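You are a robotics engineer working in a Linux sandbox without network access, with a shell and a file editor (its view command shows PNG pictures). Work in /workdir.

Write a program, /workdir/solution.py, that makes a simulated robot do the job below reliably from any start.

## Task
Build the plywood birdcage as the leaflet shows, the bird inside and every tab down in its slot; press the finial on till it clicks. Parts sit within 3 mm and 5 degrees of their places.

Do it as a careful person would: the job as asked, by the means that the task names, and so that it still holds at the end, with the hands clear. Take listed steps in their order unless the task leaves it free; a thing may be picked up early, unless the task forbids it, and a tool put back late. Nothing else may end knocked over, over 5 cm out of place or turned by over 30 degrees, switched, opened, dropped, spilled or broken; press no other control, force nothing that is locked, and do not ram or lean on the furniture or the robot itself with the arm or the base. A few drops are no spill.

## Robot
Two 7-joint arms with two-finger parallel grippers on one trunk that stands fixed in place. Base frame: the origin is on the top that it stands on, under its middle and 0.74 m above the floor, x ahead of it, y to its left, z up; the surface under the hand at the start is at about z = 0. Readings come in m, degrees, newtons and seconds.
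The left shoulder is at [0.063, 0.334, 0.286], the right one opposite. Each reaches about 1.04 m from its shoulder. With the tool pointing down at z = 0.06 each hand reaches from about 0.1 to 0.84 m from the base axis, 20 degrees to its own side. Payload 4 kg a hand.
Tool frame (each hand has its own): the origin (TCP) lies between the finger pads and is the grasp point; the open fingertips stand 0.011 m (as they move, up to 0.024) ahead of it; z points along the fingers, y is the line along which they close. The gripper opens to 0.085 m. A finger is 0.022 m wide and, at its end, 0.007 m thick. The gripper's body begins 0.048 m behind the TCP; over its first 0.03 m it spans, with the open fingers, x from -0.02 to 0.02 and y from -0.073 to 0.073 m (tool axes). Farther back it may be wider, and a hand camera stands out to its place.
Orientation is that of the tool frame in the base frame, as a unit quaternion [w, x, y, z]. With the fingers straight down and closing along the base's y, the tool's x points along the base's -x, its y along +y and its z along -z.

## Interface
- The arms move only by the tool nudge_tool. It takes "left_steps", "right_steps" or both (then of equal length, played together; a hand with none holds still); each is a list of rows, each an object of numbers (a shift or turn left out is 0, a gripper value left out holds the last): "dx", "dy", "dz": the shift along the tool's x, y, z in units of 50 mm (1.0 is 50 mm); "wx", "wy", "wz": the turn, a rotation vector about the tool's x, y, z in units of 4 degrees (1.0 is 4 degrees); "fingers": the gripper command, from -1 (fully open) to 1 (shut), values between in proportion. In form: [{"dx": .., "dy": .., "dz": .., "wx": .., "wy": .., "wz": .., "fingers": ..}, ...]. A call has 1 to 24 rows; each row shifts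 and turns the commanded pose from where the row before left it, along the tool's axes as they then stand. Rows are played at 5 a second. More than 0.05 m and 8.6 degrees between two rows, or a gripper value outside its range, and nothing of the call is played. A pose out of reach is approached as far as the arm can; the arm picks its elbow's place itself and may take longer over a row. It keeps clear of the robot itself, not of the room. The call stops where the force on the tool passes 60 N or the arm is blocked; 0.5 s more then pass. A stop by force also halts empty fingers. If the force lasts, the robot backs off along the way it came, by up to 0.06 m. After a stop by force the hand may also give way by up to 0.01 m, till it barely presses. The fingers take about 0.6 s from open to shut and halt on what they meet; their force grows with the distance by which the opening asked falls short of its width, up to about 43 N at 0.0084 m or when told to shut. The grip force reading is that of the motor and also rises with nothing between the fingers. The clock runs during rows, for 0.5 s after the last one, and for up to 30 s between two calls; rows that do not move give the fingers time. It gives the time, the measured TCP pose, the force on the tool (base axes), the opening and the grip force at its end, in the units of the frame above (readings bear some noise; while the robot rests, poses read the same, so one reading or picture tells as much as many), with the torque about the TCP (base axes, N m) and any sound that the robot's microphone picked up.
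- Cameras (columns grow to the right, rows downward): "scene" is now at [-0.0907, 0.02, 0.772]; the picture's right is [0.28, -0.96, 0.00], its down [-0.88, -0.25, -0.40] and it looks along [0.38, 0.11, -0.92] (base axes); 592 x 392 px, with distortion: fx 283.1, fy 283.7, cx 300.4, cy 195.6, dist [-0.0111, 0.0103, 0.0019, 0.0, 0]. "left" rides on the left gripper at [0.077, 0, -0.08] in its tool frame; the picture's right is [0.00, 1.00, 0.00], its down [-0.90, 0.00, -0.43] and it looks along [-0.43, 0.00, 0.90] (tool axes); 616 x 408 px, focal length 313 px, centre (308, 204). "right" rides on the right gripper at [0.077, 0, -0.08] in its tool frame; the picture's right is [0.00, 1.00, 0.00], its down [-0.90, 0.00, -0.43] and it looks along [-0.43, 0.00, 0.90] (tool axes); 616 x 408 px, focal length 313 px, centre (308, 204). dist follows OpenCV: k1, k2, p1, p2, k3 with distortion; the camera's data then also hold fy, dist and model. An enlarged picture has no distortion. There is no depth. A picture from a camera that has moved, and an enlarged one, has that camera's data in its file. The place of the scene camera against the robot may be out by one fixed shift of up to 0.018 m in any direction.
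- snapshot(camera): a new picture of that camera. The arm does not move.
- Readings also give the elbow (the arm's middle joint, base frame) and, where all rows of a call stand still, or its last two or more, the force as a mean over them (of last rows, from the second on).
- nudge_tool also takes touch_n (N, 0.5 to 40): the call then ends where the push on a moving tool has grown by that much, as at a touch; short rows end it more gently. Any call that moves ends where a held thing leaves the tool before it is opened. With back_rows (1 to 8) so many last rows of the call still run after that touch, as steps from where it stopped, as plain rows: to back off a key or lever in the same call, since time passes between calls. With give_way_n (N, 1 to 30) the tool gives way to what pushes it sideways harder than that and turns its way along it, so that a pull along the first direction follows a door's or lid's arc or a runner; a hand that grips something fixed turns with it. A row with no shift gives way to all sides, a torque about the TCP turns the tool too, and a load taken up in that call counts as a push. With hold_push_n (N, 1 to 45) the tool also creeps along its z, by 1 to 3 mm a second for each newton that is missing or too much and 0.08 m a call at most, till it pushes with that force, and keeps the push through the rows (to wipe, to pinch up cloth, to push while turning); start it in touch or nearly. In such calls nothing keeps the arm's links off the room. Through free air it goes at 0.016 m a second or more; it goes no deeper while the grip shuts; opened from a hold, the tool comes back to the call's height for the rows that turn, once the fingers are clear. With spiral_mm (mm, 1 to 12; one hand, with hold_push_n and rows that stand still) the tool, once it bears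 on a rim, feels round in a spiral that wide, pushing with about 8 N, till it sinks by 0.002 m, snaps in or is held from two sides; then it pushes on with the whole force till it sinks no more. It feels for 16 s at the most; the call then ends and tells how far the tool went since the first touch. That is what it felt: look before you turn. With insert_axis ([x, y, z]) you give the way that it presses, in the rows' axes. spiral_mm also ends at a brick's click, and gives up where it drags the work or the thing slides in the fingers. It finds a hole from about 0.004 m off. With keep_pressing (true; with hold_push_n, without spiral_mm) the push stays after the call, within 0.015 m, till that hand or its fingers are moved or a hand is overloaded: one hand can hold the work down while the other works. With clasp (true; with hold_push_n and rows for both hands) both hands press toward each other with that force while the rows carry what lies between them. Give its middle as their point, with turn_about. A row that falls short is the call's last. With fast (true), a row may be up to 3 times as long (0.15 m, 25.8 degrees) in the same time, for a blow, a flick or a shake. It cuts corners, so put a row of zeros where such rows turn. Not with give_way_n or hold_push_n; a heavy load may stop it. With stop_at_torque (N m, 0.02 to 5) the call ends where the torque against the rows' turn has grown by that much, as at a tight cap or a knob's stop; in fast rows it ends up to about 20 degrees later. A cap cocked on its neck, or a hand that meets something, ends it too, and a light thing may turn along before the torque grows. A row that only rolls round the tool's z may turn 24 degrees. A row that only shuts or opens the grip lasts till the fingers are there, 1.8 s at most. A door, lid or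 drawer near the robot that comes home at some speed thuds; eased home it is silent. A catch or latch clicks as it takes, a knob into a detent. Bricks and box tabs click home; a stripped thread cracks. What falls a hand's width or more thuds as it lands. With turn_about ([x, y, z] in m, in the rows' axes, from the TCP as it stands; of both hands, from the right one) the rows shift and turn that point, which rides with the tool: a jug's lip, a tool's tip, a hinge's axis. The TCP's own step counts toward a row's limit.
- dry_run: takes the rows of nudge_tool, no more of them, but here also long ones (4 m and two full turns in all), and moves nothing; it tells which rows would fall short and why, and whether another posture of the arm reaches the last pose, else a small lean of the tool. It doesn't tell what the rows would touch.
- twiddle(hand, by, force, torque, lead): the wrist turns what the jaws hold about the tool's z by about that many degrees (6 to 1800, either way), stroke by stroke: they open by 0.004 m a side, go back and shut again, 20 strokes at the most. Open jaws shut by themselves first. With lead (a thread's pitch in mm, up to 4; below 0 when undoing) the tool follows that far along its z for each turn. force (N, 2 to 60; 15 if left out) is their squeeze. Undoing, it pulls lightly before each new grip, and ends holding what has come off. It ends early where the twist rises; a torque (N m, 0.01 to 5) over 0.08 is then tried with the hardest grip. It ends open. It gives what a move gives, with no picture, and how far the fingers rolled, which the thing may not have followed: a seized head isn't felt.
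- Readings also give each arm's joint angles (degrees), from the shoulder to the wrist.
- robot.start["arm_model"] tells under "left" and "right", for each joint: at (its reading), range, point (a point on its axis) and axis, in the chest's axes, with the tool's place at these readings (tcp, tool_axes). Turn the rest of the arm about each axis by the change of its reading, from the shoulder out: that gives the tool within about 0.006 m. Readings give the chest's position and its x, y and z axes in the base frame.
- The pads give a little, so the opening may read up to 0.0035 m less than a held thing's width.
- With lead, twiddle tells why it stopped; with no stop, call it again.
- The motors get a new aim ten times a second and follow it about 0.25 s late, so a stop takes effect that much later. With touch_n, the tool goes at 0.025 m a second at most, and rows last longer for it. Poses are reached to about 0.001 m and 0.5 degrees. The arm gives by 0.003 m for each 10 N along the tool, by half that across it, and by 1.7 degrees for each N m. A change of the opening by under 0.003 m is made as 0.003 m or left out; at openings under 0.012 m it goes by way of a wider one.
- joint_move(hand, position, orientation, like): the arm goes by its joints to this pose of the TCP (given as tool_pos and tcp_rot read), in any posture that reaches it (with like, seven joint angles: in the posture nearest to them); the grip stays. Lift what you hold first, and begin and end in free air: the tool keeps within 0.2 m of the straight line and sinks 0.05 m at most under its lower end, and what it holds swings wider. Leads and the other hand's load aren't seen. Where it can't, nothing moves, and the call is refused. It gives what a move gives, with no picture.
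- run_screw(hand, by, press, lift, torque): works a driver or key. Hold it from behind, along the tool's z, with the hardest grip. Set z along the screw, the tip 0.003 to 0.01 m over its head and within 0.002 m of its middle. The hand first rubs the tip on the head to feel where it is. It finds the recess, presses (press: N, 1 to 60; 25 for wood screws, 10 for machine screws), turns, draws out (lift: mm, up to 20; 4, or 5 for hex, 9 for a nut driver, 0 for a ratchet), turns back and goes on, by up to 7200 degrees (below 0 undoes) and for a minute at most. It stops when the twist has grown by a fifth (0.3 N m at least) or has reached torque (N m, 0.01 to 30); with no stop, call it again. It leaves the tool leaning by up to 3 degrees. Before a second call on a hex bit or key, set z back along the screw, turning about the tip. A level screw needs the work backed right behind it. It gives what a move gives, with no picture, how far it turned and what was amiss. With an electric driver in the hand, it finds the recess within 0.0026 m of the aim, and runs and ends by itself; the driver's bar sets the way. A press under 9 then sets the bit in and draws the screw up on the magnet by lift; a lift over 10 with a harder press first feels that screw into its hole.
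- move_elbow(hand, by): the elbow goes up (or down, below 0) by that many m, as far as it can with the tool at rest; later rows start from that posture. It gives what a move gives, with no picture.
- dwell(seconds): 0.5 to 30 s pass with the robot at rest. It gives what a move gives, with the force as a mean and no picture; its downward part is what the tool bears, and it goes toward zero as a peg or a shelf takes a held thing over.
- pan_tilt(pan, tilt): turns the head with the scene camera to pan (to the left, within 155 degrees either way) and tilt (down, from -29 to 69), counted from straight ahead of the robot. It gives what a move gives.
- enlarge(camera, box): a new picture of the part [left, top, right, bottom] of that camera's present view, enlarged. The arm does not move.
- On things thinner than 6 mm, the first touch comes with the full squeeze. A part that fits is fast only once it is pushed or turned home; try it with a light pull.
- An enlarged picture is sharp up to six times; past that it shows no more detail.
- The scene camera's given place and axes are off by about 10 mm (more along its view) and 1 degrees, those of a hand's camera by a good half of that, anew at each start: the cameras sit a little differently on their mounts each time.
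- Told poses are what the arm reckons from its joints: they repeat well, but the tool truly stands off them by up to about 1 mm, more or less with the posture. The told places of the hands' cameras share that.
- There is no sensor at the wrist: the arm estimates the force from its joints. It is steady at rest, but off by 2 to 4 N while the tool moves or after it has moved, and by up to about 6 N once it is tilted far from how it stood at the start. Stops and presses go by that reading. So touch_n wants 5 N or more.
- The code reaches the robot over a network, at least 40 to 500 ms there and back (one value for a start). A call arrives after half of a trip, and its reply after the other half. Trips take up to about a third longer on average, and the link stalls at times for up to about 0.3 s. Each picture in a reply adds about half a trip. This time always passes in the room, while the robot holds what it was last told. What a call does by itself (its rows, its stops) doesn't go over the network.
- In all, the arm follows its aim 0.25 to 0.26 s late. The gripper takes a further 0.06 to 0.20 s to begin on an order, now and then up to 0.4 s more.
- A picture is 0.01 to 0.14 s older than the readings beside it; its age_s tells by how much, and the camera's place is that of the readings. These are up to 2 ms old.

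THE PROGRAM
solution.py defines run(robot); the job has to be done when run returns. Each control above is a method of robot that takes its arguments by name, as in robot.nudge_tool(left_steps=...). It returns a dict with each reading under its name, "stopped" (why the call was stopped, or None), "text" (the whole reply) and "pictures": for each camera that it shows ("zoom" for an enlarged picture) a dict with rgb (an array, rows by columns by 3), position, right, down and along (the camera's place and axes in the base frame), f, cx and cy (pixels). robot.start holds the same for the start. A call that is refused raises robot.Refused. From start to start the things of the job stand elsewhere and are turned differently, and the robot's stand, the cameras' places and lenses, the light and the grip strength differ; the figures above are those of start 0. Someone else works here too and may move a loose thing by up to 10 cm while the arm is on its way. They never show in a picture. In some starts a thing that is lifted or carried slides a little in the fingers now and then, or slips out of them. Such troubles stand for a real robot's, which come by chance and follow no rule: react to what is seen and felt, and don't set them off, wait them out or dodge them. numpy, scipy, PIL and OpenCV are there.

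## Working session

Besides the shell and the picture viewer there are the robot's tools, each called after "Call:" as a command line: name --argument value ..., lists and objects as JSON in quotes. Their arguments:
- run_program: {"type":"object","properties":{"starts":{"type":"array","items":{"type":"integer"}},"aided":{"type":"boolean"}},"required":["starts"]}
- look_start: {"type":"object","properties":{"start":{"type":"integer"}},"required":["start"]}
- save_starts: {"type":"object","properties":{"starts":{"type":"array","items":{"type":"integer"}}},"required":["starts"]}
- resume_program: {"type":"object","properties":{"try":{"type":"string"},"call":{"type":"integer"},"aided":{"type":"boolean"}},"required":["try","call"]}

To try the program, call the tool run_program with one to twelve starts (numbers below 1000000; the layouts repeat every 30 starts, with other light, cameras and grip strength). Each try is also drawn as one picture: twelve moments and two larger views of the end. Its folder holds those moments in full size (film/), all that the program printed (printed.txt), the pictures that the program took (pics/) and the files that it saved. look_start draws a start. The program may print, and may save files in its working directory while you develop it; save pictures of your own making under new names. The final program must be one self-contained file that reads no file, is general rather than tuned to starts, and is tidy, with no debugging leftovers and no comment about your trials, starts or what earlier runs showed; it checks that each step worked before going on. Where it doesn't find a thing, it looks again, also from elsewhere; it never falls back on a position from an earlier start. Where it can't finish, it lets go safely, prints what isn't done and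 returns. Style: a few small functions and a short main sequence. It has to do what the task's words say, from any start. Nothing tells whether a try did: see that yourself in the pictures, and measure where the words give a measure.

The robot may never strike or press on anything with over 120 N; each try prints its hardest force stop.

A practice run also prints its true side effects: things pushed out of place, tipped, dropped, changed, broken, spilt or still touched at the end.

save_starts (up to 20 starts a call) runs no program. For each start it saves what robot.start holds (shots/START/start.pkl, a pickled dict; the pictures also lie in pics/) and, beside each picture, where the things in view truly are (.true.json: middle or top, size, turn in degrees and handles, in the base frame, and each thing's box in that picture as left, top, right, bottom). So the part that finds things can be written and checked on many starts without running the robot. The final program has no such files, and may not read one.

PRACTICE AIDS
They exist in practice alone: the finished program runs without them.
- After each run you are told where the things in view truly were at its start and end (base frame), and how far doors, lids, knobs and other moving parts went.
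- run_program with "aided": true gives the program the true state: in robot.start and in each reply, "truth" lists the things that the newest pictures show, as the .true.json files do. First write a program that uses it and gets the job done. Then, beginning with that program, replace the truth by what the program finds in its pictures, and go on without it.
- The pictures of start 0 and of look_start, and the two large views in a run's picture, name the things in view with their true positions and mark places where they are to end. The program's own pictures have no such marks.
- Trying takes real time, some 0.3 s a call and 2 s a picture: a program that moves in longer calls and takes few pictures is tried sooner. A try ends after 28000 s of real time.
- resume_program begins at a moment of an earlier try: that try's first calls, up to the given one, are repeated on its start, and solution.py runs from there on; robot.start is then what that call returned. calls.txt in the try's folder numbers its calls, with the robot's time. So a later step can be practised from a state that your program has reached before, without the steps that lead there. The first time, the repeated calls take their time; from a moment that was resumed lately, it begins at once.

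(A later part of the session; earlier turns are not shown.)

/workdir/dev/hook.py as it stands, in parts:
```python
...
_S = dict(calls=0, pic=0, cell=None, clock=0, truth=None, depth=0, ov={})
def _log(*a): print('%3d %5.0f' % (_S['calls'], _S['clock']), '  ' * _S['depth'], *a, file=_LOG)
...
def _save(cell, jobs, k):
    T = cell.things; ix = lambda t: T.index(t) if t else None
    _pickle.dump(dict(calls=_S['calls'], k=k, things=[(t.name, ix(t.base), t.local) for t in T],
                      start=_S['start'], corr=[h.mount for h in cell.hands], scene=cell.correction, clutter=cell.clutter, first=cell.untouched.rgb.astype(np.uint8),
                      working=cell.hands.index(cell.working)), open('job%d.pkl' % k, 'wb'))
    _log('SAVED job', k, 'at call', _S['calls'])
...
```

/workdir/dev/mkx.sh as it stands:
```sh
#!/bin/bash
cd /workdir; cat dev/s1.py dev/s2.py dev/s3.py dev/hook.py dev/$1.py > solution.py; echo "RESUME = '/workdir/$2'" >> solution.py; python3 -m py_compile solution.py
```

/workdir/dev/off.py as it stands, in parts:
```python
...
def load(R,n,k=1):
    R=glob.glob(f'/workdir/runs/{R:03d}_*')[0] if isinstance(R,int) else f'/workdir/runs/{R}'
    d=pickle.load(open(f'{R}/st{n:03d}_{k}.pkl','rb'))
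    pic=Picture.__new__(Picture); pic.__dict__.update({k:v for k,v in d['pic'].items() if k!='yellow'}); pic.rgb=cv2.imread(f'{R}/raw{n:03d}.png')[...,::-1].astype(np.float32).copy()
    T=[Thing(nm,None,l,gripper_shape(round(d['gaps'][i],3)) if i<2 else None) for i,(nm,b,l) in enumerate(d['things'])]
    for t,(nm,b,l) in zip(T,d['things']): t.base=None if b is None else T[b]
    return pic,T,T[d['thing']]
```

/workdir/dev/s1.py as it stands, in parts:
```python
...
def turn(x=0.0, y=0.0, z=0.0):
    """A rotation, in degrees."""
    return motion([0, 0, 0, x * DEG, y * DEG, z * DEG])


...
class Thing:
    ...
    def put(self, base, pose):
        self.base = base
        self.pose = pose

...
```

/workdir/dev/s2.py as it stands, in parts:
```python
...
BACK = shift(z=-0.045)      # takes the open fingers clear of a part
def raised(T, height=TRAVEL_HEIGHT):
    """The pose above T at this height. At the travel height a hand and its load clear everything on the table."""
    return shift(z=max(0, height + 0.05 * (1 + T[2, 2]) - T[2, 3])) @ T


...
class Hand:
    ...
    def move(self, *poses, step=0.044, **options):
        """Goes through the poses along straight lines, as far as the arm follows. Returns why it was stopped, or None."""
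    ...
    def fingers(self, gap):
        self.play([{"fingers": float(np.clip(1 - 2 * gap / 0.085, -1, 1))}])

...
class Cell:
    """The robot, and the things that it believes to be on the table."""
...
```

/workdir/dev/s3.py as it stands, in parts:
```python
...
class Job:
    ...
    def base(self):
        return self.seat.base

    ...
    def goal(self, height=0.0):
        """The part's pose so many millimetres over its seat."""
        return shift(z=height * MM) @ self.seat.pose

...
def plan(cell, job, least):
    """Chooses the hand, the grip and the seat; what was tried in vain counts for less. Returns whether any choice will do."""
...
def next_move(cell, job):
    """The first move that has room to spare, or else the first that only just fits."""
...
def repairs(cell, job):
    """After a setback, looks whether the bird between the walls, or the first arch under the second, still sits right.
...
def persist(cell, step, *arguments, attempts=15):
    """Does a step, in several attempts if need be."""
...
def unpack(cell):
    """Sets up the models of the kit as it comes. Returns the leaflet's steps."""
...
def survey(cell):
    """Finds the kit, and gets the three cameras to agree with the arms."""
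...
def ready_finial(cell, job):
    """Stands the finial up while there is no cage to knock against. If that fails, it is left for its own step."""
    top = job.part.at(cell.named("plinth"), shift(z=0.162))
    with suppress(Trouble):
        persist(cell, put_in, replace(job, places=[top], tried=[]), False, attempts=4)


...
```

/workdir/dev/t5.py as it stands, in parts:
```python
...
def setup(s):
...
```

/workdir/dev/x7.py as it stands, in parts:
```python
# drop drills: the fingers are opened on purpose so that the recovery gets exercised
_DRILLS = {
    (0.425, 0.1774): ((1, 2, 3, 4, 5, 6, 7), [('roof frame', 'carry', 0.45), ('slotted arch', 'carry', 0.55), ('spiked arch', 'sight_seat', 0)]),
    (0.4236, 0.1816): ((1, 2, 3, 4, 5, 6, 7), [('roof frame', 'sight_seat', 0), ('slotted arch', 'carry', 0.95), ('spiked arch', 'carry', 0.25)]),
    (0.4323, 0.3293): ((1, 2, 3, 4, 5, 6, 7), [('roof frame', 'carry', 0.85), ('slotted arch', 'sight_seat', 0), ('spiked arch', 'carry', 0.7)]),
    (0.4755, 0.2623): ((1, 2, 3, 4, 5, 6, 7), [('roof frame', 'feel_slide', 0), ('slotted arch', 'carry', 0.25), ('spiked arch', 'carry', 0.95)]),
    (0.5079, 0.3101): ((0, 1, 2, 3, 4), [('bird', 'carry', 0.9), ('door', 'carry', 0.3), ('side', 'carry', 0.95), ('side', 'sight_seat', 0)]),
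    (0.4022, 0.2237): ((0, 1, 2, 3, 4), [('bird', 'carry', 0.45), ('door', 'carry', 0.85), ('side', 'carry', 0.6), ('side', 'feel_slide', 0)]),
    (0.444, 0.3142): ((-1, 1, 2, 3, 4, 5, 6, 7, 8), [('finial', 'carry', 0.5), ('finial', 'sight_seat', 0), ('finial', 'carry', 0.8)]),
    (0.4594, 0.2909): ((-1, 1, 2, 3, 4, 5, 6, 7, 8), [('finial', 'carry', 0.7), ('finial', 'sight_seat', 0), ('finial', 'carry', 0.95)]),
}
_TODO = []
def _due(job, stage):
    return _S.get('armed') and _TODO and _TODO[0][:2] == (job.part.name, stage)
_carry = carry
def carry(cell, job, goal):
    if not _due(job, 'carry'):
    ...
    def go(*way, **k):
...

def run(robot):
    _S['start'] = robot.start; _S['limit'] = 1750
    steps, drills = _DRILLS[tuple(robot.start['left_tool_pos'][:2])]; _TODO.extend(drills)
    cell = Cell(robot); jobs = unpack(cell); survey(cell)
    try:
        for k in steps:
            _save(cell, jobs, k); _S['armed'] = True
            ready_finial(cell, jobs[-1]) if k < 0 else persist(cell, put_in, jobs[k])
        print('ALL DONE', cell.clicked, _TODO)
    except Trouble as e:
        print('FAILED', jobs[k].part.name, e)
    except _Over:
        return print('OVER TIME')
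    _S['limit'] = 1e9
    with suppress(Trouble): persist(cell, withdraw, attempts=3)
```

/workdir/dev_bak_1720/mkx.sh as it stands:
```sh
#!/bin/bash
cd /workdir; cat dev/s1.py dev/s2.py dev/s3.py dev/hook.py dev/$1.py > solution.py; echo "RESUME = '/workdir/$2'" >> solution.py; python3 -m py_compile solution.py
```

```bash
cd /workdir/dev; cat s2.py; cat hook.py
```

```text
# ---------------------------------------------------------------- moving

PARKED = np.array([-50, 12, 0, 88, 0, 80, 0]) * DEG     # joint angles: elbow up, hand out to the side
TRAVEL_HEIGHT = 0.26
BACK = shift(z=-0.045)      # takes the open fingers clear of a part


def raised(T, height=TRAVEL_HEIGHT):
    """The pose above T at this height. At the travel height a hand and its load clear everything on the table."""
    return shift(z=max(0, height + 0.05 * (1 + T[2, 2]) - T[2, 3])) @ T


def righted(T, share):
    """The tool's pose with this share of its lean taken out."""
    down = -T[2, :3]
    return T @ motion([0, 0, 0, *share * np.arccos(np.clip(down[2], -1, 1)) * unit(np.cross((0, 0, 1), down))])


class Arm:
    """The kinematics of one arm with its elbow up and its wrist bent down."""

    def __init__(self, start, side):
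        model, chest = start["arm_model"][side], shift(*start["chest position"])
        chest[:3, :3] = np.transpose(start["chest axes"])
        self.zero, self.limits = np.radians(model["at"]), np.radians(model["range"])
        self.point, self.axis = apply(chest, np.array(model["point"])), unit(model["axis"] @ chest[:3, :3].T)
        self.tool = chest @ shift(*model["tcp"]) @ motion([0, 0, 0, *Rotation.from_matrix(model["tool_axes"]).inv().as_rotvec()])

    def forward(self, angles):
        """Tool poses and Jacobians for a stack of joint angles."""
        T, lines = np.tile(np.eye(4), (len(angles), 1, 1)), []
        for point, axis, angle in zip(self.point, self.axis, (angles - self.zero).T):
            lines.append((T[:, :3] @ np.r_[point, 1], T[:, :3, :3] @ axis))
            T = T @ shift(*point) @ motion(np.outer(angle, np.r_[0, 0, 0, axis])) @ shift(*-point)
        T = T @ self.tool
        return T, np.stack([np.c_[np.cross(axis, T[:, :3, 3] - point), 0.3 * axis] for point, axis in lines], 2)

    def solve(self, poses):
        """Joint angles for a stack of tool poses, and how far they stay from the joints' limits (below 0: out of reach)."""
        poses, angles = np.array(poses), np.tile([0.5, 0.4, 0, 1.6, 0, 1.1, 0], (len(poses), 1))
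        for _ in range(45):
            T, J = self.forward(angles)
            J[:, :, 2] = 0
            twist = Rotation.from_matrix(poses[:, :3, :3] @ T[:, :3, :3].transpose(0, 2, 1)).as_rotvec()
            error = np.c_[poses[:, :3, 3] - T[:, :3, 3], 0.3 * twist][..., None]
            step = (J.transpose(0, 2, 1) @ np.linalg.solve(J @ J.transpose(0, 2, 1) + 1e-4 * np.eye(6), error))[..., 0]
            angles += step / np.maximum(1, np.abs(step).max(1, keepdims=True) / 0.4)
            angles[:, [3, 5]] = np.maximum(angles[:, [3, 5]], 0.1)
        angles = (angles + np.pi) % (2 * np.pi) - np.pi
        margin = np.minimum(angles - self.limits[:, 0], self.limits[:, 1] - angles)
        margin[:, [3, 5]] = np.minimum(margin[:, [3, 5]], (angles[:, [3, 5]] - 15 * DEG) / 2)
        wrist, shoulder = (poses @ [0, 0, -0.3, 1])[:, :2], self.point[1, :2]
        x, y = np.linspace(np.tile(shoulder, (len(poses), 1)), wrist, 17).T
        from_mast, from_other = np.hypot(x.clip(0), y).min(1) - 0.05, norm(wrist - shoulder * (1, -1), axis=1) - 0.12
        margin = np.c_[margin, 8 * from_mast, 8 * from_other].min(1)
        return angles, np.where(norm(error, axis=(1, 2)) < 1 * MM, margin, -1)

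    def eased(self, way):
        """The way with the tool leaning less wherever the wrist would have to bend too far."""
        choices = np.array([[righted(T, share) for share in np.linspace(0, 1, 5)] for T in way[1:-1]])
        angles, margin = self.solve(np.vstack(choices))
        easy = ((angles[:, 5] < self.limits[5, 1] - 14 * DEG) & (margin > -1)).reshape(-1, 5)
        return [way[0], *(poses[k] for poses, k in zip(choices, easy.argmax(1))), way[-1]]


class Hand:
    """One arm with its gripper and camera."""

    def __init__(self, cell, side):
        self.cell, self.side, self.arm = cell, side, Arm(cell.reply, side)
        self.tool = Thing(side + " hand", shape=gripper_shape(0.085))
        self.update()
        self.lens = Picture(cell.reply["pictures"][side])
        self.mount = inv(self.pose) @ self.lens.pose

    def update(self):
        def reading(name):
            return self.cell.reply[f"{self.side}_{name}"]
        self.pose = shift(*reading("tool_pos"))
        self.pose[:3, :3] = Rotation.from_quat(np.roll(reading("tcp_rot"), -1)).as_matrix()
        self.gap, self.push, self.angles = reading("finger_gap"), reading("contact_force")[2], np.radians(reading("joint angles"))
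        self.tool.pose, self.tool.shape = self.pose, gripper_shape(round(self.gap, 3))

    def play(self, rows, **options):
        """Plays rows of nudge_tool. Returns why they were stopped, or None."""
        stopped = self.cell.call("nudge_tool", **{self.side + "_steps": rows}, **options)["stopped"]
        if stopped and "left the tool" in stopped:
            raise Trouble(f"a part slipped out of the {self.side} hand")
        return stopped

    def move(self, *poses, step=0.044, **options):
        """Goes through the poses along straight lines, as far as the arm follows. Returns why it was stopped, or None."""
        path = []
        for here, there in zip((self.pose, *poses), poses):
            v = amount(inv(here) @ there)
            n = int(max(norm(v[:3]) / step, norm(v[3:]) / (7.5 * DEG))) + 1
            path += [here @ motion(v * (i + 1) / n) for i in range(n)]
        for piece in np.array_split(path, len(path) // 24 + 1):
            rows = [amount(inv(a) @ b) / spread(50, 50, 50, 4, 4, 4) for a, b in zip((self.pose, *piece), piece)]
            stopped = self.play([dict(zip(("dx", "dy", "dz", "wx", "wy", "wz"), row.tolist())) for row in rows], **options)
            if stopped or (np.abs(amount(inv(self.pose) @ piece[-1])) > spread(3, 3, 3, 0.6, 0.6, 0.6)).any():
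                return stopped

    def off(self, pose):
        """How far the hand is from a pose; a turn counts as the way that it moves a point 0.1 m away."""
        return norm(amount(inv(self.pose) @ pose) * np.repeat([1, 0.1], 3))

    def go(self, *poses, within=2 * MM, **options):
        """Moves through free air till the hand is that near to the last pose. On a long way the arm
        lets its elbow sink; it is raised again, and what is left of the way is tried afresh."""
        for _ in range(6):
            stopped = self.move(*poses, **options)
            if stopped:
                raise Trouble(f"the {self.side} hand was stopped ({stopped})")
            if len(poses) > 2 and abs(np.sin(self.angles[1]) * self.angles[2]) > 15 * DEG:
                self.cell.call("move_elbow", hand=self.side, by=0.3)
            if self.off(poses[-1]) < within:
                return
            poses = poses[np.argmin([self.off(T) for T in poses]) + 2:] or poses[-1:]
        if self.off(poses[-1]) > within + 2 * MM:
            raise FellShort(f"the {self.side} hand fell short")

    def way(self, start, goal):
        """Poses from start to goal that keep off the shoulder and turn the wrist as its joints allow."""
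        first, last = self.arm.solve([start, goal])[0]
        first += 2 * np.pi * np.round((self.angles - first) / (2 * np.pi))
        s = np.linspace(0, 1, 3 + int(max(np.abs(last - first).max() / (7 * DEG), norm((goal - start)[:3, 3]) / 0.04)))[1:-1, None]
        path, shoulder = self.arm.forward(first + s * (last - first))[0], self.arm.point[1, :2]
        nearest = min(0.3, norm(start[:2, 3] - shoulder), norm(goal[:2, 3] - shoulder))
        for T, place in zip(path, start[:3, 3] + s * (goal - start)[:3, 3]):
            T[:3, 3] = *(shoulder + unit(place[:2] - shoulder) * max(nearest, norm(place[:2] - shoulder))), place[2]
        return [start, *path, goal]

    def travel(self, goal, height=TRAVEL_HEIGHT):
        """Rises to that height and crosses the table to a pose."""
        if self.off(goal) > 4 * MM:
            self.go(*self.arm.eased(self.way(raised(self.pose, height), goal)), within=4 * MM)

    def swing(self, angles):
        """Goes by the joints to this posture."""
        T = self.arm.forward(angles[None])[0][0]
        self.cell.call("joint_move", hand=self.side, position=T[:3, 3].tolist(), like=np.degrees(angles).tolist(),
                       orientation=np.roll(Rotation.from_matrix(T[:3, :3]).as_quat(), 1).tolist())

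    def park(self):
        goal = self.arm.forward(PARKED[None])[0][0]
        try:
            if self.off(goal) > 0.02:
                self.travel(goal)
        except FellShort:
            if self.pose[2, 3] < 0.2:       # too low to go on by the joints
                raise
        if np.abs(self.angles - PARKED).max() > 15 * DEG:
            self.swing(PARKED)

    def fingers(self, gap):
        self.play([{"fingers": float(np.clip(1 - 2 * gap / 0.085, -1, 1))}])

    def look(self, points=None):
        """A picture from the hand's camera, enlarged so that it just holds these points."""
        return self.cell.picture(self.side, self.lens, self.pose @ self.mount, points)


class Cell:
    """The robot, and the things that it believes to be on the table."""

    def __init__(self, robot):
        self.robot, self.reply, self.clock = robot, robot.start, robot.start["clock"]
        self.hands = [Hand(self, side) for side in ("left", "right")]
        self.things = [hand.tool for hand in self.hands]
        self.lens, self.correction = Picture(self.reply["pictures"]["scene"]), np.eye(4)
        self.untouched = self.clutter = None    # the table at first: a picture, and a map of all but the kit
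        self.working, self.move, self.clicked = self.hands[1], None, False
        self.upset = self.shaken = False        # after a setback, till the bases and till the cage have been looked at

    def call(self, control, **arguments):
        try:
            self.reply = getattr(self.robot, control)(**arguments)
        except self.robot.Refused as refusal:
            raise Trouble(f"{control} was refused ({refusal})")
        self.clicked |= any(sound in str(self.reply.get("heard")) for sound in ("snap", "click"))
        if control != "enlarge":
            self.clock = self.reply["clock"]
            for hand in self.hands:
                hand.update()
        return self.reply

    def use(self, hand):
        """Makes room for this hand."""
        self.working = hand
        for other in self.hands:
            if other is not hand:
                other.park()

    def add(self, name, base=None, local=np.eye(4)):
        self.things.append(Thing(name, base, local))
        return self.things[-1]

    def named(self, name):
        return next(thing for thing in self.things if thing.name == name)

    def picture(self, camera, lens, pose, points):
        size = np.array(lens.rgb.shape[1::-1])
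        at = np.array([(0, 0), size]) if points is None else lens.pixels(apply(inv(pose), points)).clip(0, size)
        half = size * np.clip((np.ptp(at, axis=0) / size).max(), 1 / 6, 1) / 2
        middle = np.clip((at.min(0) + at.max(0)) / 2, half, size - half)
        corners = np.r_[middle - half, middle + half].round().astype(int).tolist()
        pic = Picture(self.call("enlarge", camera=camera, box=corners)["pictures"]["zoom"])
        pic.grey, pic.pose = lens.grey, pose
        return pic

    def overview(self, points):
        """A picture from the scene camera, with both arms out of the way."""
        for hand in self.hands:
            hand.park()
        return self.picture("scene", self.lens, self.correction @ self.lens.pose, points)


# ================================================================ development hooks (not in the final program)
import sys as _sys, pickle as _pickle, time as _time, os as _os, copyreg as _copyreg
_LOG = open('log.txt', 'w', buffering=1) if 'OFFLINE' not in globals() else _sys.stdout
_TR = open('trace.txt', 'w', buffering=1) if 'OFFLINE' not in globals() else _sys.stdout
_S = dict(calls=0, pic=0, cell=None, clock=0, truth=None, depth=0, ov={})
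def _log(*a): print('%3d %5.0f' % (_S['calls'], _S['clock']), '  ' * _S['depth'], *a, file=_LOG)
def _v(v): return '[' + ' '.join('%.2f' % x for x in v) + ']'
def _a(T): return _v(amount(T) / spread(1, 1, 1, 1, 1, 1))
def _p(T): return _v(np.r_[T[:3, 3] * 1000, Rotation.from_matrix(T[:3, :3]).as_euler('xyz', degrees=True)])
def _overlay(pic, things, wanted):
    im = np.clip(pic.rgb[..., ::-1], 0, 255).astype(np.uint8).copy() if pic.n not in _S['ov'] else _S['ov'][pic.n]
    pts, along, step = visible_edges(pic, things, wanted)
    if len(pts):
        at, across = edge_pixels(pic, apply(inv(pic.pose), pts), along @ pic.pose[:3, :3])
        for u, o in zip(at, find_edges(pic.showing(wanted[0]), at, across, step, 2.5)):
            cv2.circle(im, (int(u[0]*16), int(u[1]*16)), 10, (0,255,0) if abs(o) < 1.2 else (0,0,255), -1, cv2.LINE_AA, 4)
    _S['ov'] = {pic.n: im}
    cv2.imwrite('ov%03d.jpg' % pic.n, im)
class _Over(Exception): pass
_call = Cell.call
def _call2(self, control, **kw):
    if _S['clock'] > _S.get('limit', 1450): raise _Over
    _S['calls'] += 1; _S['cell'] = self
    r = _call(self, control, **kw)
    _S['clock'] = r.get('clock', _S['clock']); _S['truth'] = r.get('truth', _S['truth'])
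    if control != 'enlarge':
        side = kw.get('hand') or ('left' if 'left_steps' in kw else 'right'); h = self.hands[side == 'right']
        print(_S['calls'], '%.1f' % _S['clock'], control[:5], side[0], len(kw.get(side + '_steps', [])), _p(h.pose), np.degrees(h.angles).round().astype(int).tolist(), 'elb', r.get(side + '_elbow'), 'F', r.get(side + '_contact_force'), 'gap', h.gap, str(r.get('stopped') or '')[:60], file=_TR)
    extra = [l for l in r['text'].split('\n') if not l.startswith(('left', 'right', 'clock', 'chest', 'head pan', 'hardest', 'stops so'))] if control != 'enlarge' else []
    if [l for l in extra if 'changed by as much' not in l]: _log('!', control, ' | '.join(l[:130] for l in extra if 'changed by as much' not in l), [r.get(h + '_contact_force') for h in ('left', 'right') if h + '_steps' in kw], [k for k in r if k.startswith('sound')])
    return r
Cell.call = _call2
_picture = Cell.picture
def _picture2(self, *a):
    pic = _picture(self, *a); pic.n = _S['calls']; cv2.imwrite('ov%03d.jpg' % pic.n, pic.rgb[..., ::-1].astype(np.uint8)); return pic
Cell.picture = _picture2
def _dump(pic, things, thing, name):
    if getattr(pic, 'dumped', 0) < 4:
        pic.dumped = getattr(pic, 'dumped', 0) + 1; cv2.imwrite('raw%03d.png' % pic.n, pic.rgb[..., ::-1].astype(np.uint8)) if pic.dumped == 1 else 0
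        _pickle.dump(dict(pic={k: v for k, v in pic.__dict__.items() if k != 'rgb'}, thing=things.index(thing), gaps=[h.gap for h in _S['cell'].hands],
                          things=[(t.name, things.index(t.base) if t.base else None, t.local) for t in things]), open('st%03d_%d.pkl' % (pic.n, pic.dumped), 'wb'))
_scan, _fit = scan, fit
def scan(pic, things, thing, span, tolerance, frame=None, wanted=None):
    _dump(pic, things, thing, 'scan'); b = thing.pose; r = _scan(pic, things, thing, span, tolerance, frame, wanted)
    _S['last'] = pic, things, wanted or [t for t in things if t.rides_on(thing)]
    if not _S.get('quiet'): _log('scan', thing.name, '%.2f' % r, _a(inv(b) @ thing.pose))
    return r
def fit(pic, things, thing, slack, reach=2 * MM, frame=None, wanted=None):
    _dump(pic, things, thing, 'fit'); b = thing.pose; r = _fit(pic, things, thing, slack, reach, frame, wanted)
    if not _S.get('quiet'):
        _log('fit ', thing.name, '%.2f' % r, _a(inv(b) @ thing.pose), '->', _p(thing.pose)); _overlay(pic, things, wanted or [t for t in things if t.rides_on(thing)])
    return r
_best_of = best_of
def best_of(thing, guesses, judge, least=0.0):
    q = _S.get('quiet'); _S['quiet'] = 1; L = []; b = thing.pose; _S['last'] = None
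    r = _best_of(thing, guesses, lambda: (L.append(judge()), L[-1])[1], least); _S['quiet'] = q
    _log('best', thing.name, _v(sorted(L)[::-1][:4]), 'moved %.1f' % (1000 * norm((b - thing.pose)[:3, 3])), _p(thing.pose))
    if _S['last']: _overlay(*_S['last'])
    return r
_NAMES = {'door': 'cage door', 'side': 'cage side', 'bird': 'yellow bird', 'finial': 'yellow finial', 'plinth': 'cage plinth'}
def _truth(part):
    L = [t for t in _S['truth'] or [] if t['name'] == _NAMES.get(part.name, part.name)]
    if not L: return ''
    c = apply(part.pose, (part.shape.low + part.shape.high) / 2); t = min(L, key=lambda t: norm(t['centre'] - c))
    return 'TRUE %s-est %s yaw %s tilt %s' % (part.name, _v((t['centre'] - c) * 1000), t.get('yaw'), t.get('tilt'))
def _wrap(name, after=None):
    if name not in globals(): return
    f = globals()[name]
    def g(*a, **k):
        _log(name, *[x.name if isinstance(x, Thing) else x.part.name if isinstance(x, Job) else x.side if isinstance(x, Hand) else x for x in a if isinstance(x, (Thing, Job, Hand, int, float, tuple))])
        _S['depth'] += 1; c = _S['calls']
        try: r = f(*a, **k)
        except Trouble as e: _log('TROUBLE', e); raise
        finally: _S['depth'] -= 1
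        if after: _log('  =', after(r, *a), 'calls', _S['calls'] - c)
        return r
    globals()[name] = g
def _wrap1(name, after):
    f = globals()[name]
    def g(*a, **k):
        c = _S['calls']; r = f(*a, **k); _log(name, after(r, *a), k or '', 'calls', _S['calls'] - c); return r
    globals()[name] = g
_J = lambda h: np.degrees(h.angles).round().astype(int).tolist()
_wrap('calibrate', lambda r, cell, hand, pl: _a(hand.mount) + _p(pl.pose) + _truth(pl))
_kind = lambda job: 'job' if job.how is HANDLING[job.part.name] else 'raise' if job.how is RAISING[job.part.name] else 'topple' if job.how is TOPPLING.get(job.part.name) else 'lay%d' % LAYING[job.part.name].index(job.how)
_wrap1('plan', lambda r, cell, job, *a: '%s %s %s k%s seat %s on %s' % (_kind(job), job.part.name, job.hand.side, job.tried[-1][2], _p(job.seat.pose), job.base and job.base.name) if r else _kind(job) + ' NONE')
_changes = changes
def changes(cell, job, before):
    r = list(islice(_changes(cell, job, before), 6)); _log('changes', [p[:2].round(3).tolist() for p in r], _truth(job.part)); return iter(r)
_wrap('grasp', lambda r, cell, job: 'gap %s inhand %s J %s %s' % (job.hand.gap, _a(job.part.local @ job.grip), _J(job.hand), _truth(job.part)))
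_wrap1('settle', lambda r, job, height, off: str(off) + _a(inv(job.goal(height)) @ job.part.pose))
_wrap1('lower', lambda r, job, height, force: '%s %s %s %s' % (force, _a(inv(job.goal()) @ job.part.pose), job.hand.cell.reply[job.hand.side + '_contact_force'], _truth(job.part)))
for _n in ('measure_plate', 'measure_finial', 'measure_raised'): _wrap1(_n, lambda r, cell, job: 'inhand %s J %s %s' % (_a(job.part.local @ job.grip), _J(job.hand), _truth(job.part)))
_wrap1('carry', lambda r, cell, job, goal: 'at ' + _p(job.hand.pose))
_wrap1('let_go', lambda r, job, seat: _truth(job.part))
_wrap1('sits_right', lambda r, cell, job: str(r) + _truth(job.part))
_wrap('repairs', lambda r, cell, job: str([j.part.name for j in r]) + (_truth(job.after[0].part) if job.after else ''))
for _n in ('pick', 'insert', 'spot_finial', 'regroup', 'regrip', 'set_down', 'search', 'search_finial', 'ready_finial', 'press', 'withdraw'): _wrap(_n)

def _save(cell, jobs, k):
    T = cell.things; ix = lambda t: T.index(t) if t else None
    _pickle.dump(dict(calls=_S['calls'], k=k, things=[(t.name, ix(t.base), t.local) for t in T],
                      start=_S['start'], corr=[h.mount for h in cell.hands], scene=cell.correction, clutter=cell.clutter, first=cell.untouched.rgb.astype(np.uint8),
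                      working=cell.hands.index(cell.working)), open('job%d.pkl' % k, 'wb'))
    _log('SAVED job', k, 'at call', _S['calls'])
def _load(robot, path):
    d = _pickle.load(open(path, 'rb')); now = robot.start
    class R: start = d['start']
    cell = Cell(R); cell.robot = robot; _S.update(calls=d['calls'], start=d['start'], cell=cell)
    cell.reply = now if 'left_tool_pos' in now else robot.dwell(seconds=0.5)
    for h, c in zip(cell.hands, d['corr']): h.mount = c; h.update()
    jobs = unpack(cell)
    for t, (name, b, local) in list(zip(cell.things, d['things']))[2:]: t.base, t.local = None if b is None else cell.things[b], local
    cell.correction, cell.clutter, cell.working = d['scene'], d['clutter'], cell.hands[d['working']]
    cell.untouched = Picture.__new__(Picture); cell.untouched.rgb = d['first'].astype(np.float32)
    return cell, jobs, d['k']
```

```bash
cd /workdir; ls; ls -d tries/* 2>/dev/null | tail -5; for d in $(ls -d */04[4-7]* 2>/dev/null); do echo $d $(stat -c %y $d | cut -c12-19) $(wc -l < $d/calls.txt 2>/dev/null) $(tail -1 $d/calls.txt | cut -c1-60) pics $(ls $d/pics | wc -l); done
```

```text
__pycache__
cal.pkl
dev
dev_bak_0700
dev_bak_0800
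dev_bak_0815
dev_bak_1030
dev_bak_1400
dev_bak_1425
dev_bak_1545
dev_bak_1720
pics
runs
shots
solution.py
start0
tab.py
runs/044_start303 16:27:29 506 506 1452.0 s nudge_tool pics 198
runs/044_start310 16:13:19 401 401 902.8 s joint_move pics 176
runs/044_start311 16:11:52 389 389 822.9 s joint_move pics 182
runs/044_start314 16:11:42 380 380 835.6 s joint_move pics 178
runs/044_start317 16:38:28 353 353 1459.7 s nudge_tool pics 244
runs/044_start318 16:11:29 390 390 842.6 s joint_move pics 176
runs/044_start320 16:12:23 390 390 862.7 s joint_move pics 176
runs/044_start325 16:11:01 380 380 836.4 s joint_move pics 174
runs/044_start326 16:11:29 381 381 834.3 s joint_move pics 180
runs/044_start328 16:11:17 370 370 875.4 s joint_move pics 174
runs/044_start5 16:09:13 375 375 797.4 s joint_move pics 180
runs/044_start8 16:12:30 389 389 886.2 s joint_move pics 186
runs/045_start317 17:31:30 348 348 988.9 s enlarge pics 64
runs/046_start30 18:18:35 501 501 1061.6 s joint_move pics 218
runs/046_start31 18:11:09 388 388 843.8 s joint_move pics 174
runs/046_start32 18:17:54 469 469 984.1 s joint_move pics 198
runs/046_start33 18:11:11 381 381 866.0 s joint_move pics 174
runs/046_start34 18:15:54 466 466 1006.1 s enlarge pics 218
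runs/046_start35 18:08:45 360 360 756.9 s joint_move pics 174
runs/046_start36 18:55:22 866 866 2413.5 s enlarge pics 542
runs/046_start37 18:10:20 395 395 821.5 s joint_move pics 178
runs/046_start38 18:16:38 393 393 998.3 s joint_move pics 184
runs/046_start39 18:10:31 404 404 837.7 s joint_move pics 178
runs/046_start40 18:11:17 383 383 851.5 s joint_move pics 174
runs/046_start41 18:17:58 397 397 1008.3 s joint_move pics 188
runs/047_start1 20:13:54 458 458 1515.0 s enlarge pics 312
runs/047_start10 20:04:09 418 418 1319.2 s enlarge pics 294
runs/047_start3 20:22:09 368 368 1752.5 s nudge_tool pics 234
runs/047_start7 20:01:06 460 460 1120.0 s joint_move pics 242
```

```bash
cd /workdir/dev; python3 - <<'E'
s=open('x7.py').read()
a=s.index('_DRILLS = {'); b=s.index('_TODO = []')
s=s[:a]+'''_DRILLS = {
    (0.425, 0.1774): (8, [('roof frame', 'carry', 0.45), ('slotted arch', 'carry', 0.55), ('spiked arch', 'sight_seat', 0)]),
    (0.4236, 0.1816): (8, [('roof frame', 'sight_seat', 0), ('slotted arch', 'carry', 0.95), ('spiked arch', 'carry', 0.25)]),
    (0.4323, 0.3293): (8, [('slotted arch', 'sight_seat', 0), ('spiked arch', 'carry', 0.7)]),
    (0.4755, 0.2623): (8, [('roof frame', 'feel_slide', 0), ('slotted arch', 'carry', 0.25), ('spiked arch', 'carry', 0.95)]),
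    (0.5079, 0.3101): (5, [('bird', 'carry', 0.9), ('door', 'carry', 0.3), ('side', 'carry', 0.95), ('side', 'sight_seat', 0)]),
    (0.4022, 0.2237): (5, [('bird', 'carry', 0.45), ('door', 'carry', 0.85), ('side', 'carry', 0.6), ('side', 'feel_slide', 0)]),
    (0.444, 0.3142): (9, [('finial', 'carry', 0.5), ('finial', 'sight_seat', 0), ('finial', 'carry', 0.8)]),
    (0.4594, 0.2909): (9, [('finial', 'carry', 0.7), ('finial', 'sight_seat', 0), ('finial', 'carry', 0.95)]),
    (0.479, 0.2552): (5, [('bird', 'sight_seat', 0), ('door', 'sight_seat', 0), ('side', 'carry', 0.1), ('side', 'carry', 0.75)]),
    (0.425, 0.1757): (4, [('bird', 'twist', 15), ('side', 'carry', 0.4)]),
    (0.4577, 0.4111): (8, [('door', 'carry', 0.6), ('roof frame', 'carry', 0.15), ('spiked arch', 'feel_slide', 0)]),
    (0.415, 0.1977): (9, [('slotted arch', 'carry', 0.75), ('finial', 'carry', 0.35)]),
}
'''+s[b:]
a=s.index('def run(robot):')
s=s[:a]+'''_run = run
def run(robot):
    _S['start'] = robot.start; _S['limit'] = 1e9
    key = tuple(robot.start['left_tool_pos'][:2])
    if 'truth' not in robot.start or key not in _DRILLS:
        return _run(robot)
    count, drills = _DRILLS[key]; _TODO.extend(drills); _S['limit'] = 1420
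    cell = Cell(robot); every = unpack(cell); jobs = every[:count]; survey(cell)
    try:
        if count == 9:
            _S['armed'] = True; ready_finial(cell, jobs[-1])
        while jobs:
            j = jobs[0]; _S['armed'] = True
            if j in every: _save(cell, every, every.index(j))
            first = persist(cell, put_in, j)
            jobs = first + jobs if first else jobs[1:]
            if _due(j, 'twist'):
                h, T = j.hand, j.goal()
                h.go(raised(T @ j.grip, 0.16), T @ j.grip @ BACK, step=0.02); h.move(T @ j.grip, step=0.008, touch_n=8); h.fingers(0)
                h.move(T @ turn(z=_TODO.pop(0)[2]) @ j.grip); h.fingers(j.opening + 0.01); h.go(h.pose @ BACK, step=0.02); _log('DRILL TWIST')
        print('ALL DONE', cell.clicked, _TODO)
    except Trouble as e:
        print('FAILED', jobs[0].part.name, e)
    except _Over:
        return print('OVER TIME', [j.part.name for j in jobs], _TODO)
    _S['limit'] = 1e9
    with suppress(Trouble): persist(cell, withdraw, attempts=3)
'''
open('x7.py','w').write(s)
E
./mkx.sh x7 none; cat t5.py | head -40; cat t31.py | head -30; python3 - <<'E'
import pickle
for s in (1,3,7,10,12,15,19,22,11,21,23,29):
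    d=pickle.load(open(f'/workdir/shots/{s}/start.pkl','rb')); print(s, d['left_tool_pos'][:2], 'truth' in d)
E
```

```text
# planner on the true layouts
import sys,pickle,time,json,glob; sys.path.insert(0,'dev')
for f in('s1','s2','s3','ov'): exec(open(f'dev/{f}.py').read())
class R: pass
def setup(s):
    r=R(); r.start=pickle.load(open(f'shots/{s}/start.pkl','rb')); cell=Cell(r)
    L=json.load(open(f'shots/{s}/pics/000_scene.true.json'))['things']
    T={t['name'].split()[-1]:t for t in L}
    T['leaflet']=[t for t in L if t['name']=='birdcage leaflet'][0]
    jobs=unpack(cell)
    for n in BASES: t=T[n]; y=t['yaw']; cell.named(n).pose=shift(*t['centre'][:2])@turn(z=(y+45)%90-135 if n=='plinth' else y)
    ax=np.arange(0,1.3,.003),np.arange(-.9,.9,.003); x,y=np.meshgrid(*ax,indexing="ij"); L=shift(*T['leaflet']['centre'][:2])@turn(z=T['leaflet']['yaw']+90)
    eye=cell.lens.pose[:3,3]; P=apply(L,np.array([(-.096,-.21,0),(-.096,.21,0),(.034,.21,.265),(.034,-.21,.265)])); P=eye[:2]+(P[:,:2]-eye[:2])*eye[2]/(eye[2]-P[:,2:])
    m=np.zeros(x.shape,np.uint8); cv2.fillPoly(m,[np.round((P-(0,-.9))/.003).astype(np.int32)[:,::-1].copy()],1)
    cell.clutter=RegularGridInterpolator(ax,(distance_transform_edt(m)-distance_transform_edt(1-m))*.003,bounds_error=False,fill_value=-1)
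    return cell,jobs,T
def tag(cell,job):
    try: m=next_move(cell,job)
    except Trouble: return 'X'
    return (m.hand.side[0] if m.how is RAISING[job.part.name] else 'D' if m is job else '+')
if __name__=='__main__':
  for s in range(int(sys.argv[1]),int(sys.argv[2])):
    cell,jobs,T=setup(s); o=[]; t0=time.time()
    for job in jobs[:8]:
        if plan(cell,job):
            h,g=job.hand,job.grip; cell.working=h
            o.append('%s%d(%.1f,%.1f)'%(h.side[0],job.tried[0][2],merit(cell,job,h,[job.part.pose@g])[0],merit(cell,job,h,[job.goal()@g],job.aside(g))[0]))
        else: o.append('NONE'); job.seat=job.seats[0]
        job.part.put(job.base,job.goal())
    job=jobs[8]; p=np.array(T['finial']['centre']); f=''
    for yaw in range(0,360,45):
        job.part.pose=shift(*p[:2],ground(cell,p))@turn(z=yaw)@LYING; job.tried.clear(); f+=tag(cell,job)
    print(s,*o,f,round(time.time()-t0,1),flush=True)
import sys; sys.argv=['x']; __name__='t'
exec(open('/workdir/dev/t5.py').read())
def loadjob(path):
    d=pickle.load(open(path,'rb')); r=R(); r.start=d['start']; cell=Cell(r); jobs=unpack(cell)
    for t,(name,b,local) in list(zip(cell.things,d['things']))[2:]: t.base,t.local=None if b is None else cell.things[b],local
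    cell.clutter=d['clutter']; return cell,jobs
1 [0.425, 0.1774] False
3 [0.4236, 0.1816] False
7 [0.4323, 0.3293] False
10 [0.4755, 0.2623] False
12 [0.5079, 0.3101] False
15 [0.4022, 0.2237] False
19 [0.444, 0.3142] False
22 [0.4594, 0.2909] False
11 [0.479, 0.2552] False
21 [0.425, 0.1757] False
23 [0.4577, 0.4111] False
29 [0.415, 0.1977] False
```

```bash
cd /workdir; cat > dev/t61.py <<'E'
import sys; sys.argv=['x']; __name__='t'
exec(open('/workdir/dev/t5.py').read())
finish=lambda cell,job: False
for s in (21,3,12,7):
  for upto in (3,4,7):
    cell,jobs,T=setup(s)
    for job in jobs[:upto+(upto!=3)]:
        assert plan(cell,job,0.0); job.part.put(job.base,job.goal())
    t0=time.time()
    first=repairs(cell,jobs[upto]); o=[]
    for j in first+[jobs[upto]]:
        if any(map(j.part.coincides,j.seats)): o.append(j.part.name+' there'); continue
        try: m=next_move(cell,j)
        except Trouble as e: o.append(str(e)); continue
        o.append('%s %s->%s %s'%(j.part.name,j.part.base.name,m.base.name,m.hand.side[0])); j.part.put(m.base,m.goal())
    print(s,upto,o,round(time.time()-t0,1))
E
python3 dev/t61.py
```

```text
21 3 ['side plinth->stand r', 'door plinth->stand r', 'bird there', 'door stand->plinth r', 'side stand->plinth r', 'side stand->plinth r'] 17.0
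21 4 ['side plinth->stand r', 'side plinth->stand r', 'side plinth->stand r', 'door plinth->stand r', 'bird there', 'door stand->plinth r', 'side stand->plinth r', 'side stand->plinth r', 'side stand->plinth r'] 29.4
21 7 ['spiked arch roof frame->board l', 'slotted arch there', 'spiked arch board->roof frame l'] 1.1
3 3 ['side plinth->stand r', 'door plinth->stand r', 'bird there', 'door stand->plinth r', 'side stand->plinth r', 'side stand->plinth r'] 14.2
3 4 ['side plinth->stand r', 'side plinth->stand r', 'side plinth->stand r', 'door plinth->stand r', 'bird there', 'door stand->plinth r', 'side stand->plinth r', 'side stand->plinth r', 'side stand->plinth r'] 26.0
3 7 ['spiked arch roof frame->board l', 'slotted arch there', 'spiked arch board->roof frame l'] 1.1
12 3 ['side plinth->stand r', 'door plinth->stand r', 'bird there', 'door stand->plinth r', 'side stand->plinth r', 'side stand->plinth r'] 21.0
12 4 ['side plinth->stand r', 'side plinth->stand r', 'side plinth->stand r', 'door plinth->stand r', 'bird there', 'door stand->plinth r', 'side stand->plinth r', 'side stand->plinth r', 'side stand->plinth r'] 31.1
12 7 ['spiked arch roof frame->board r', 'slotted arch there', 'spiked arch board->roof frame r'] 1.0
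7 3 ['side plinth->stand r', 'door plinth->stand r', 'bird there', 'door stand->plinth r', 'side stand->plinth r', 'side stand->plinth r'] 20.8
7 4 ['side plinth->stand l', 'side plinth->stand r', 'side plinth->stand r', 'door plinth->stand r', 'bird there', 'door stand->plinth r', 'side stand->plinth r', 'side stand->plinth r', 'side stand->plinth l'] 32.5
7 7 ['spiked arch roof frame->board l', 'slotted arch there', 'spiked arch board->roof frame l'] 1.0
```

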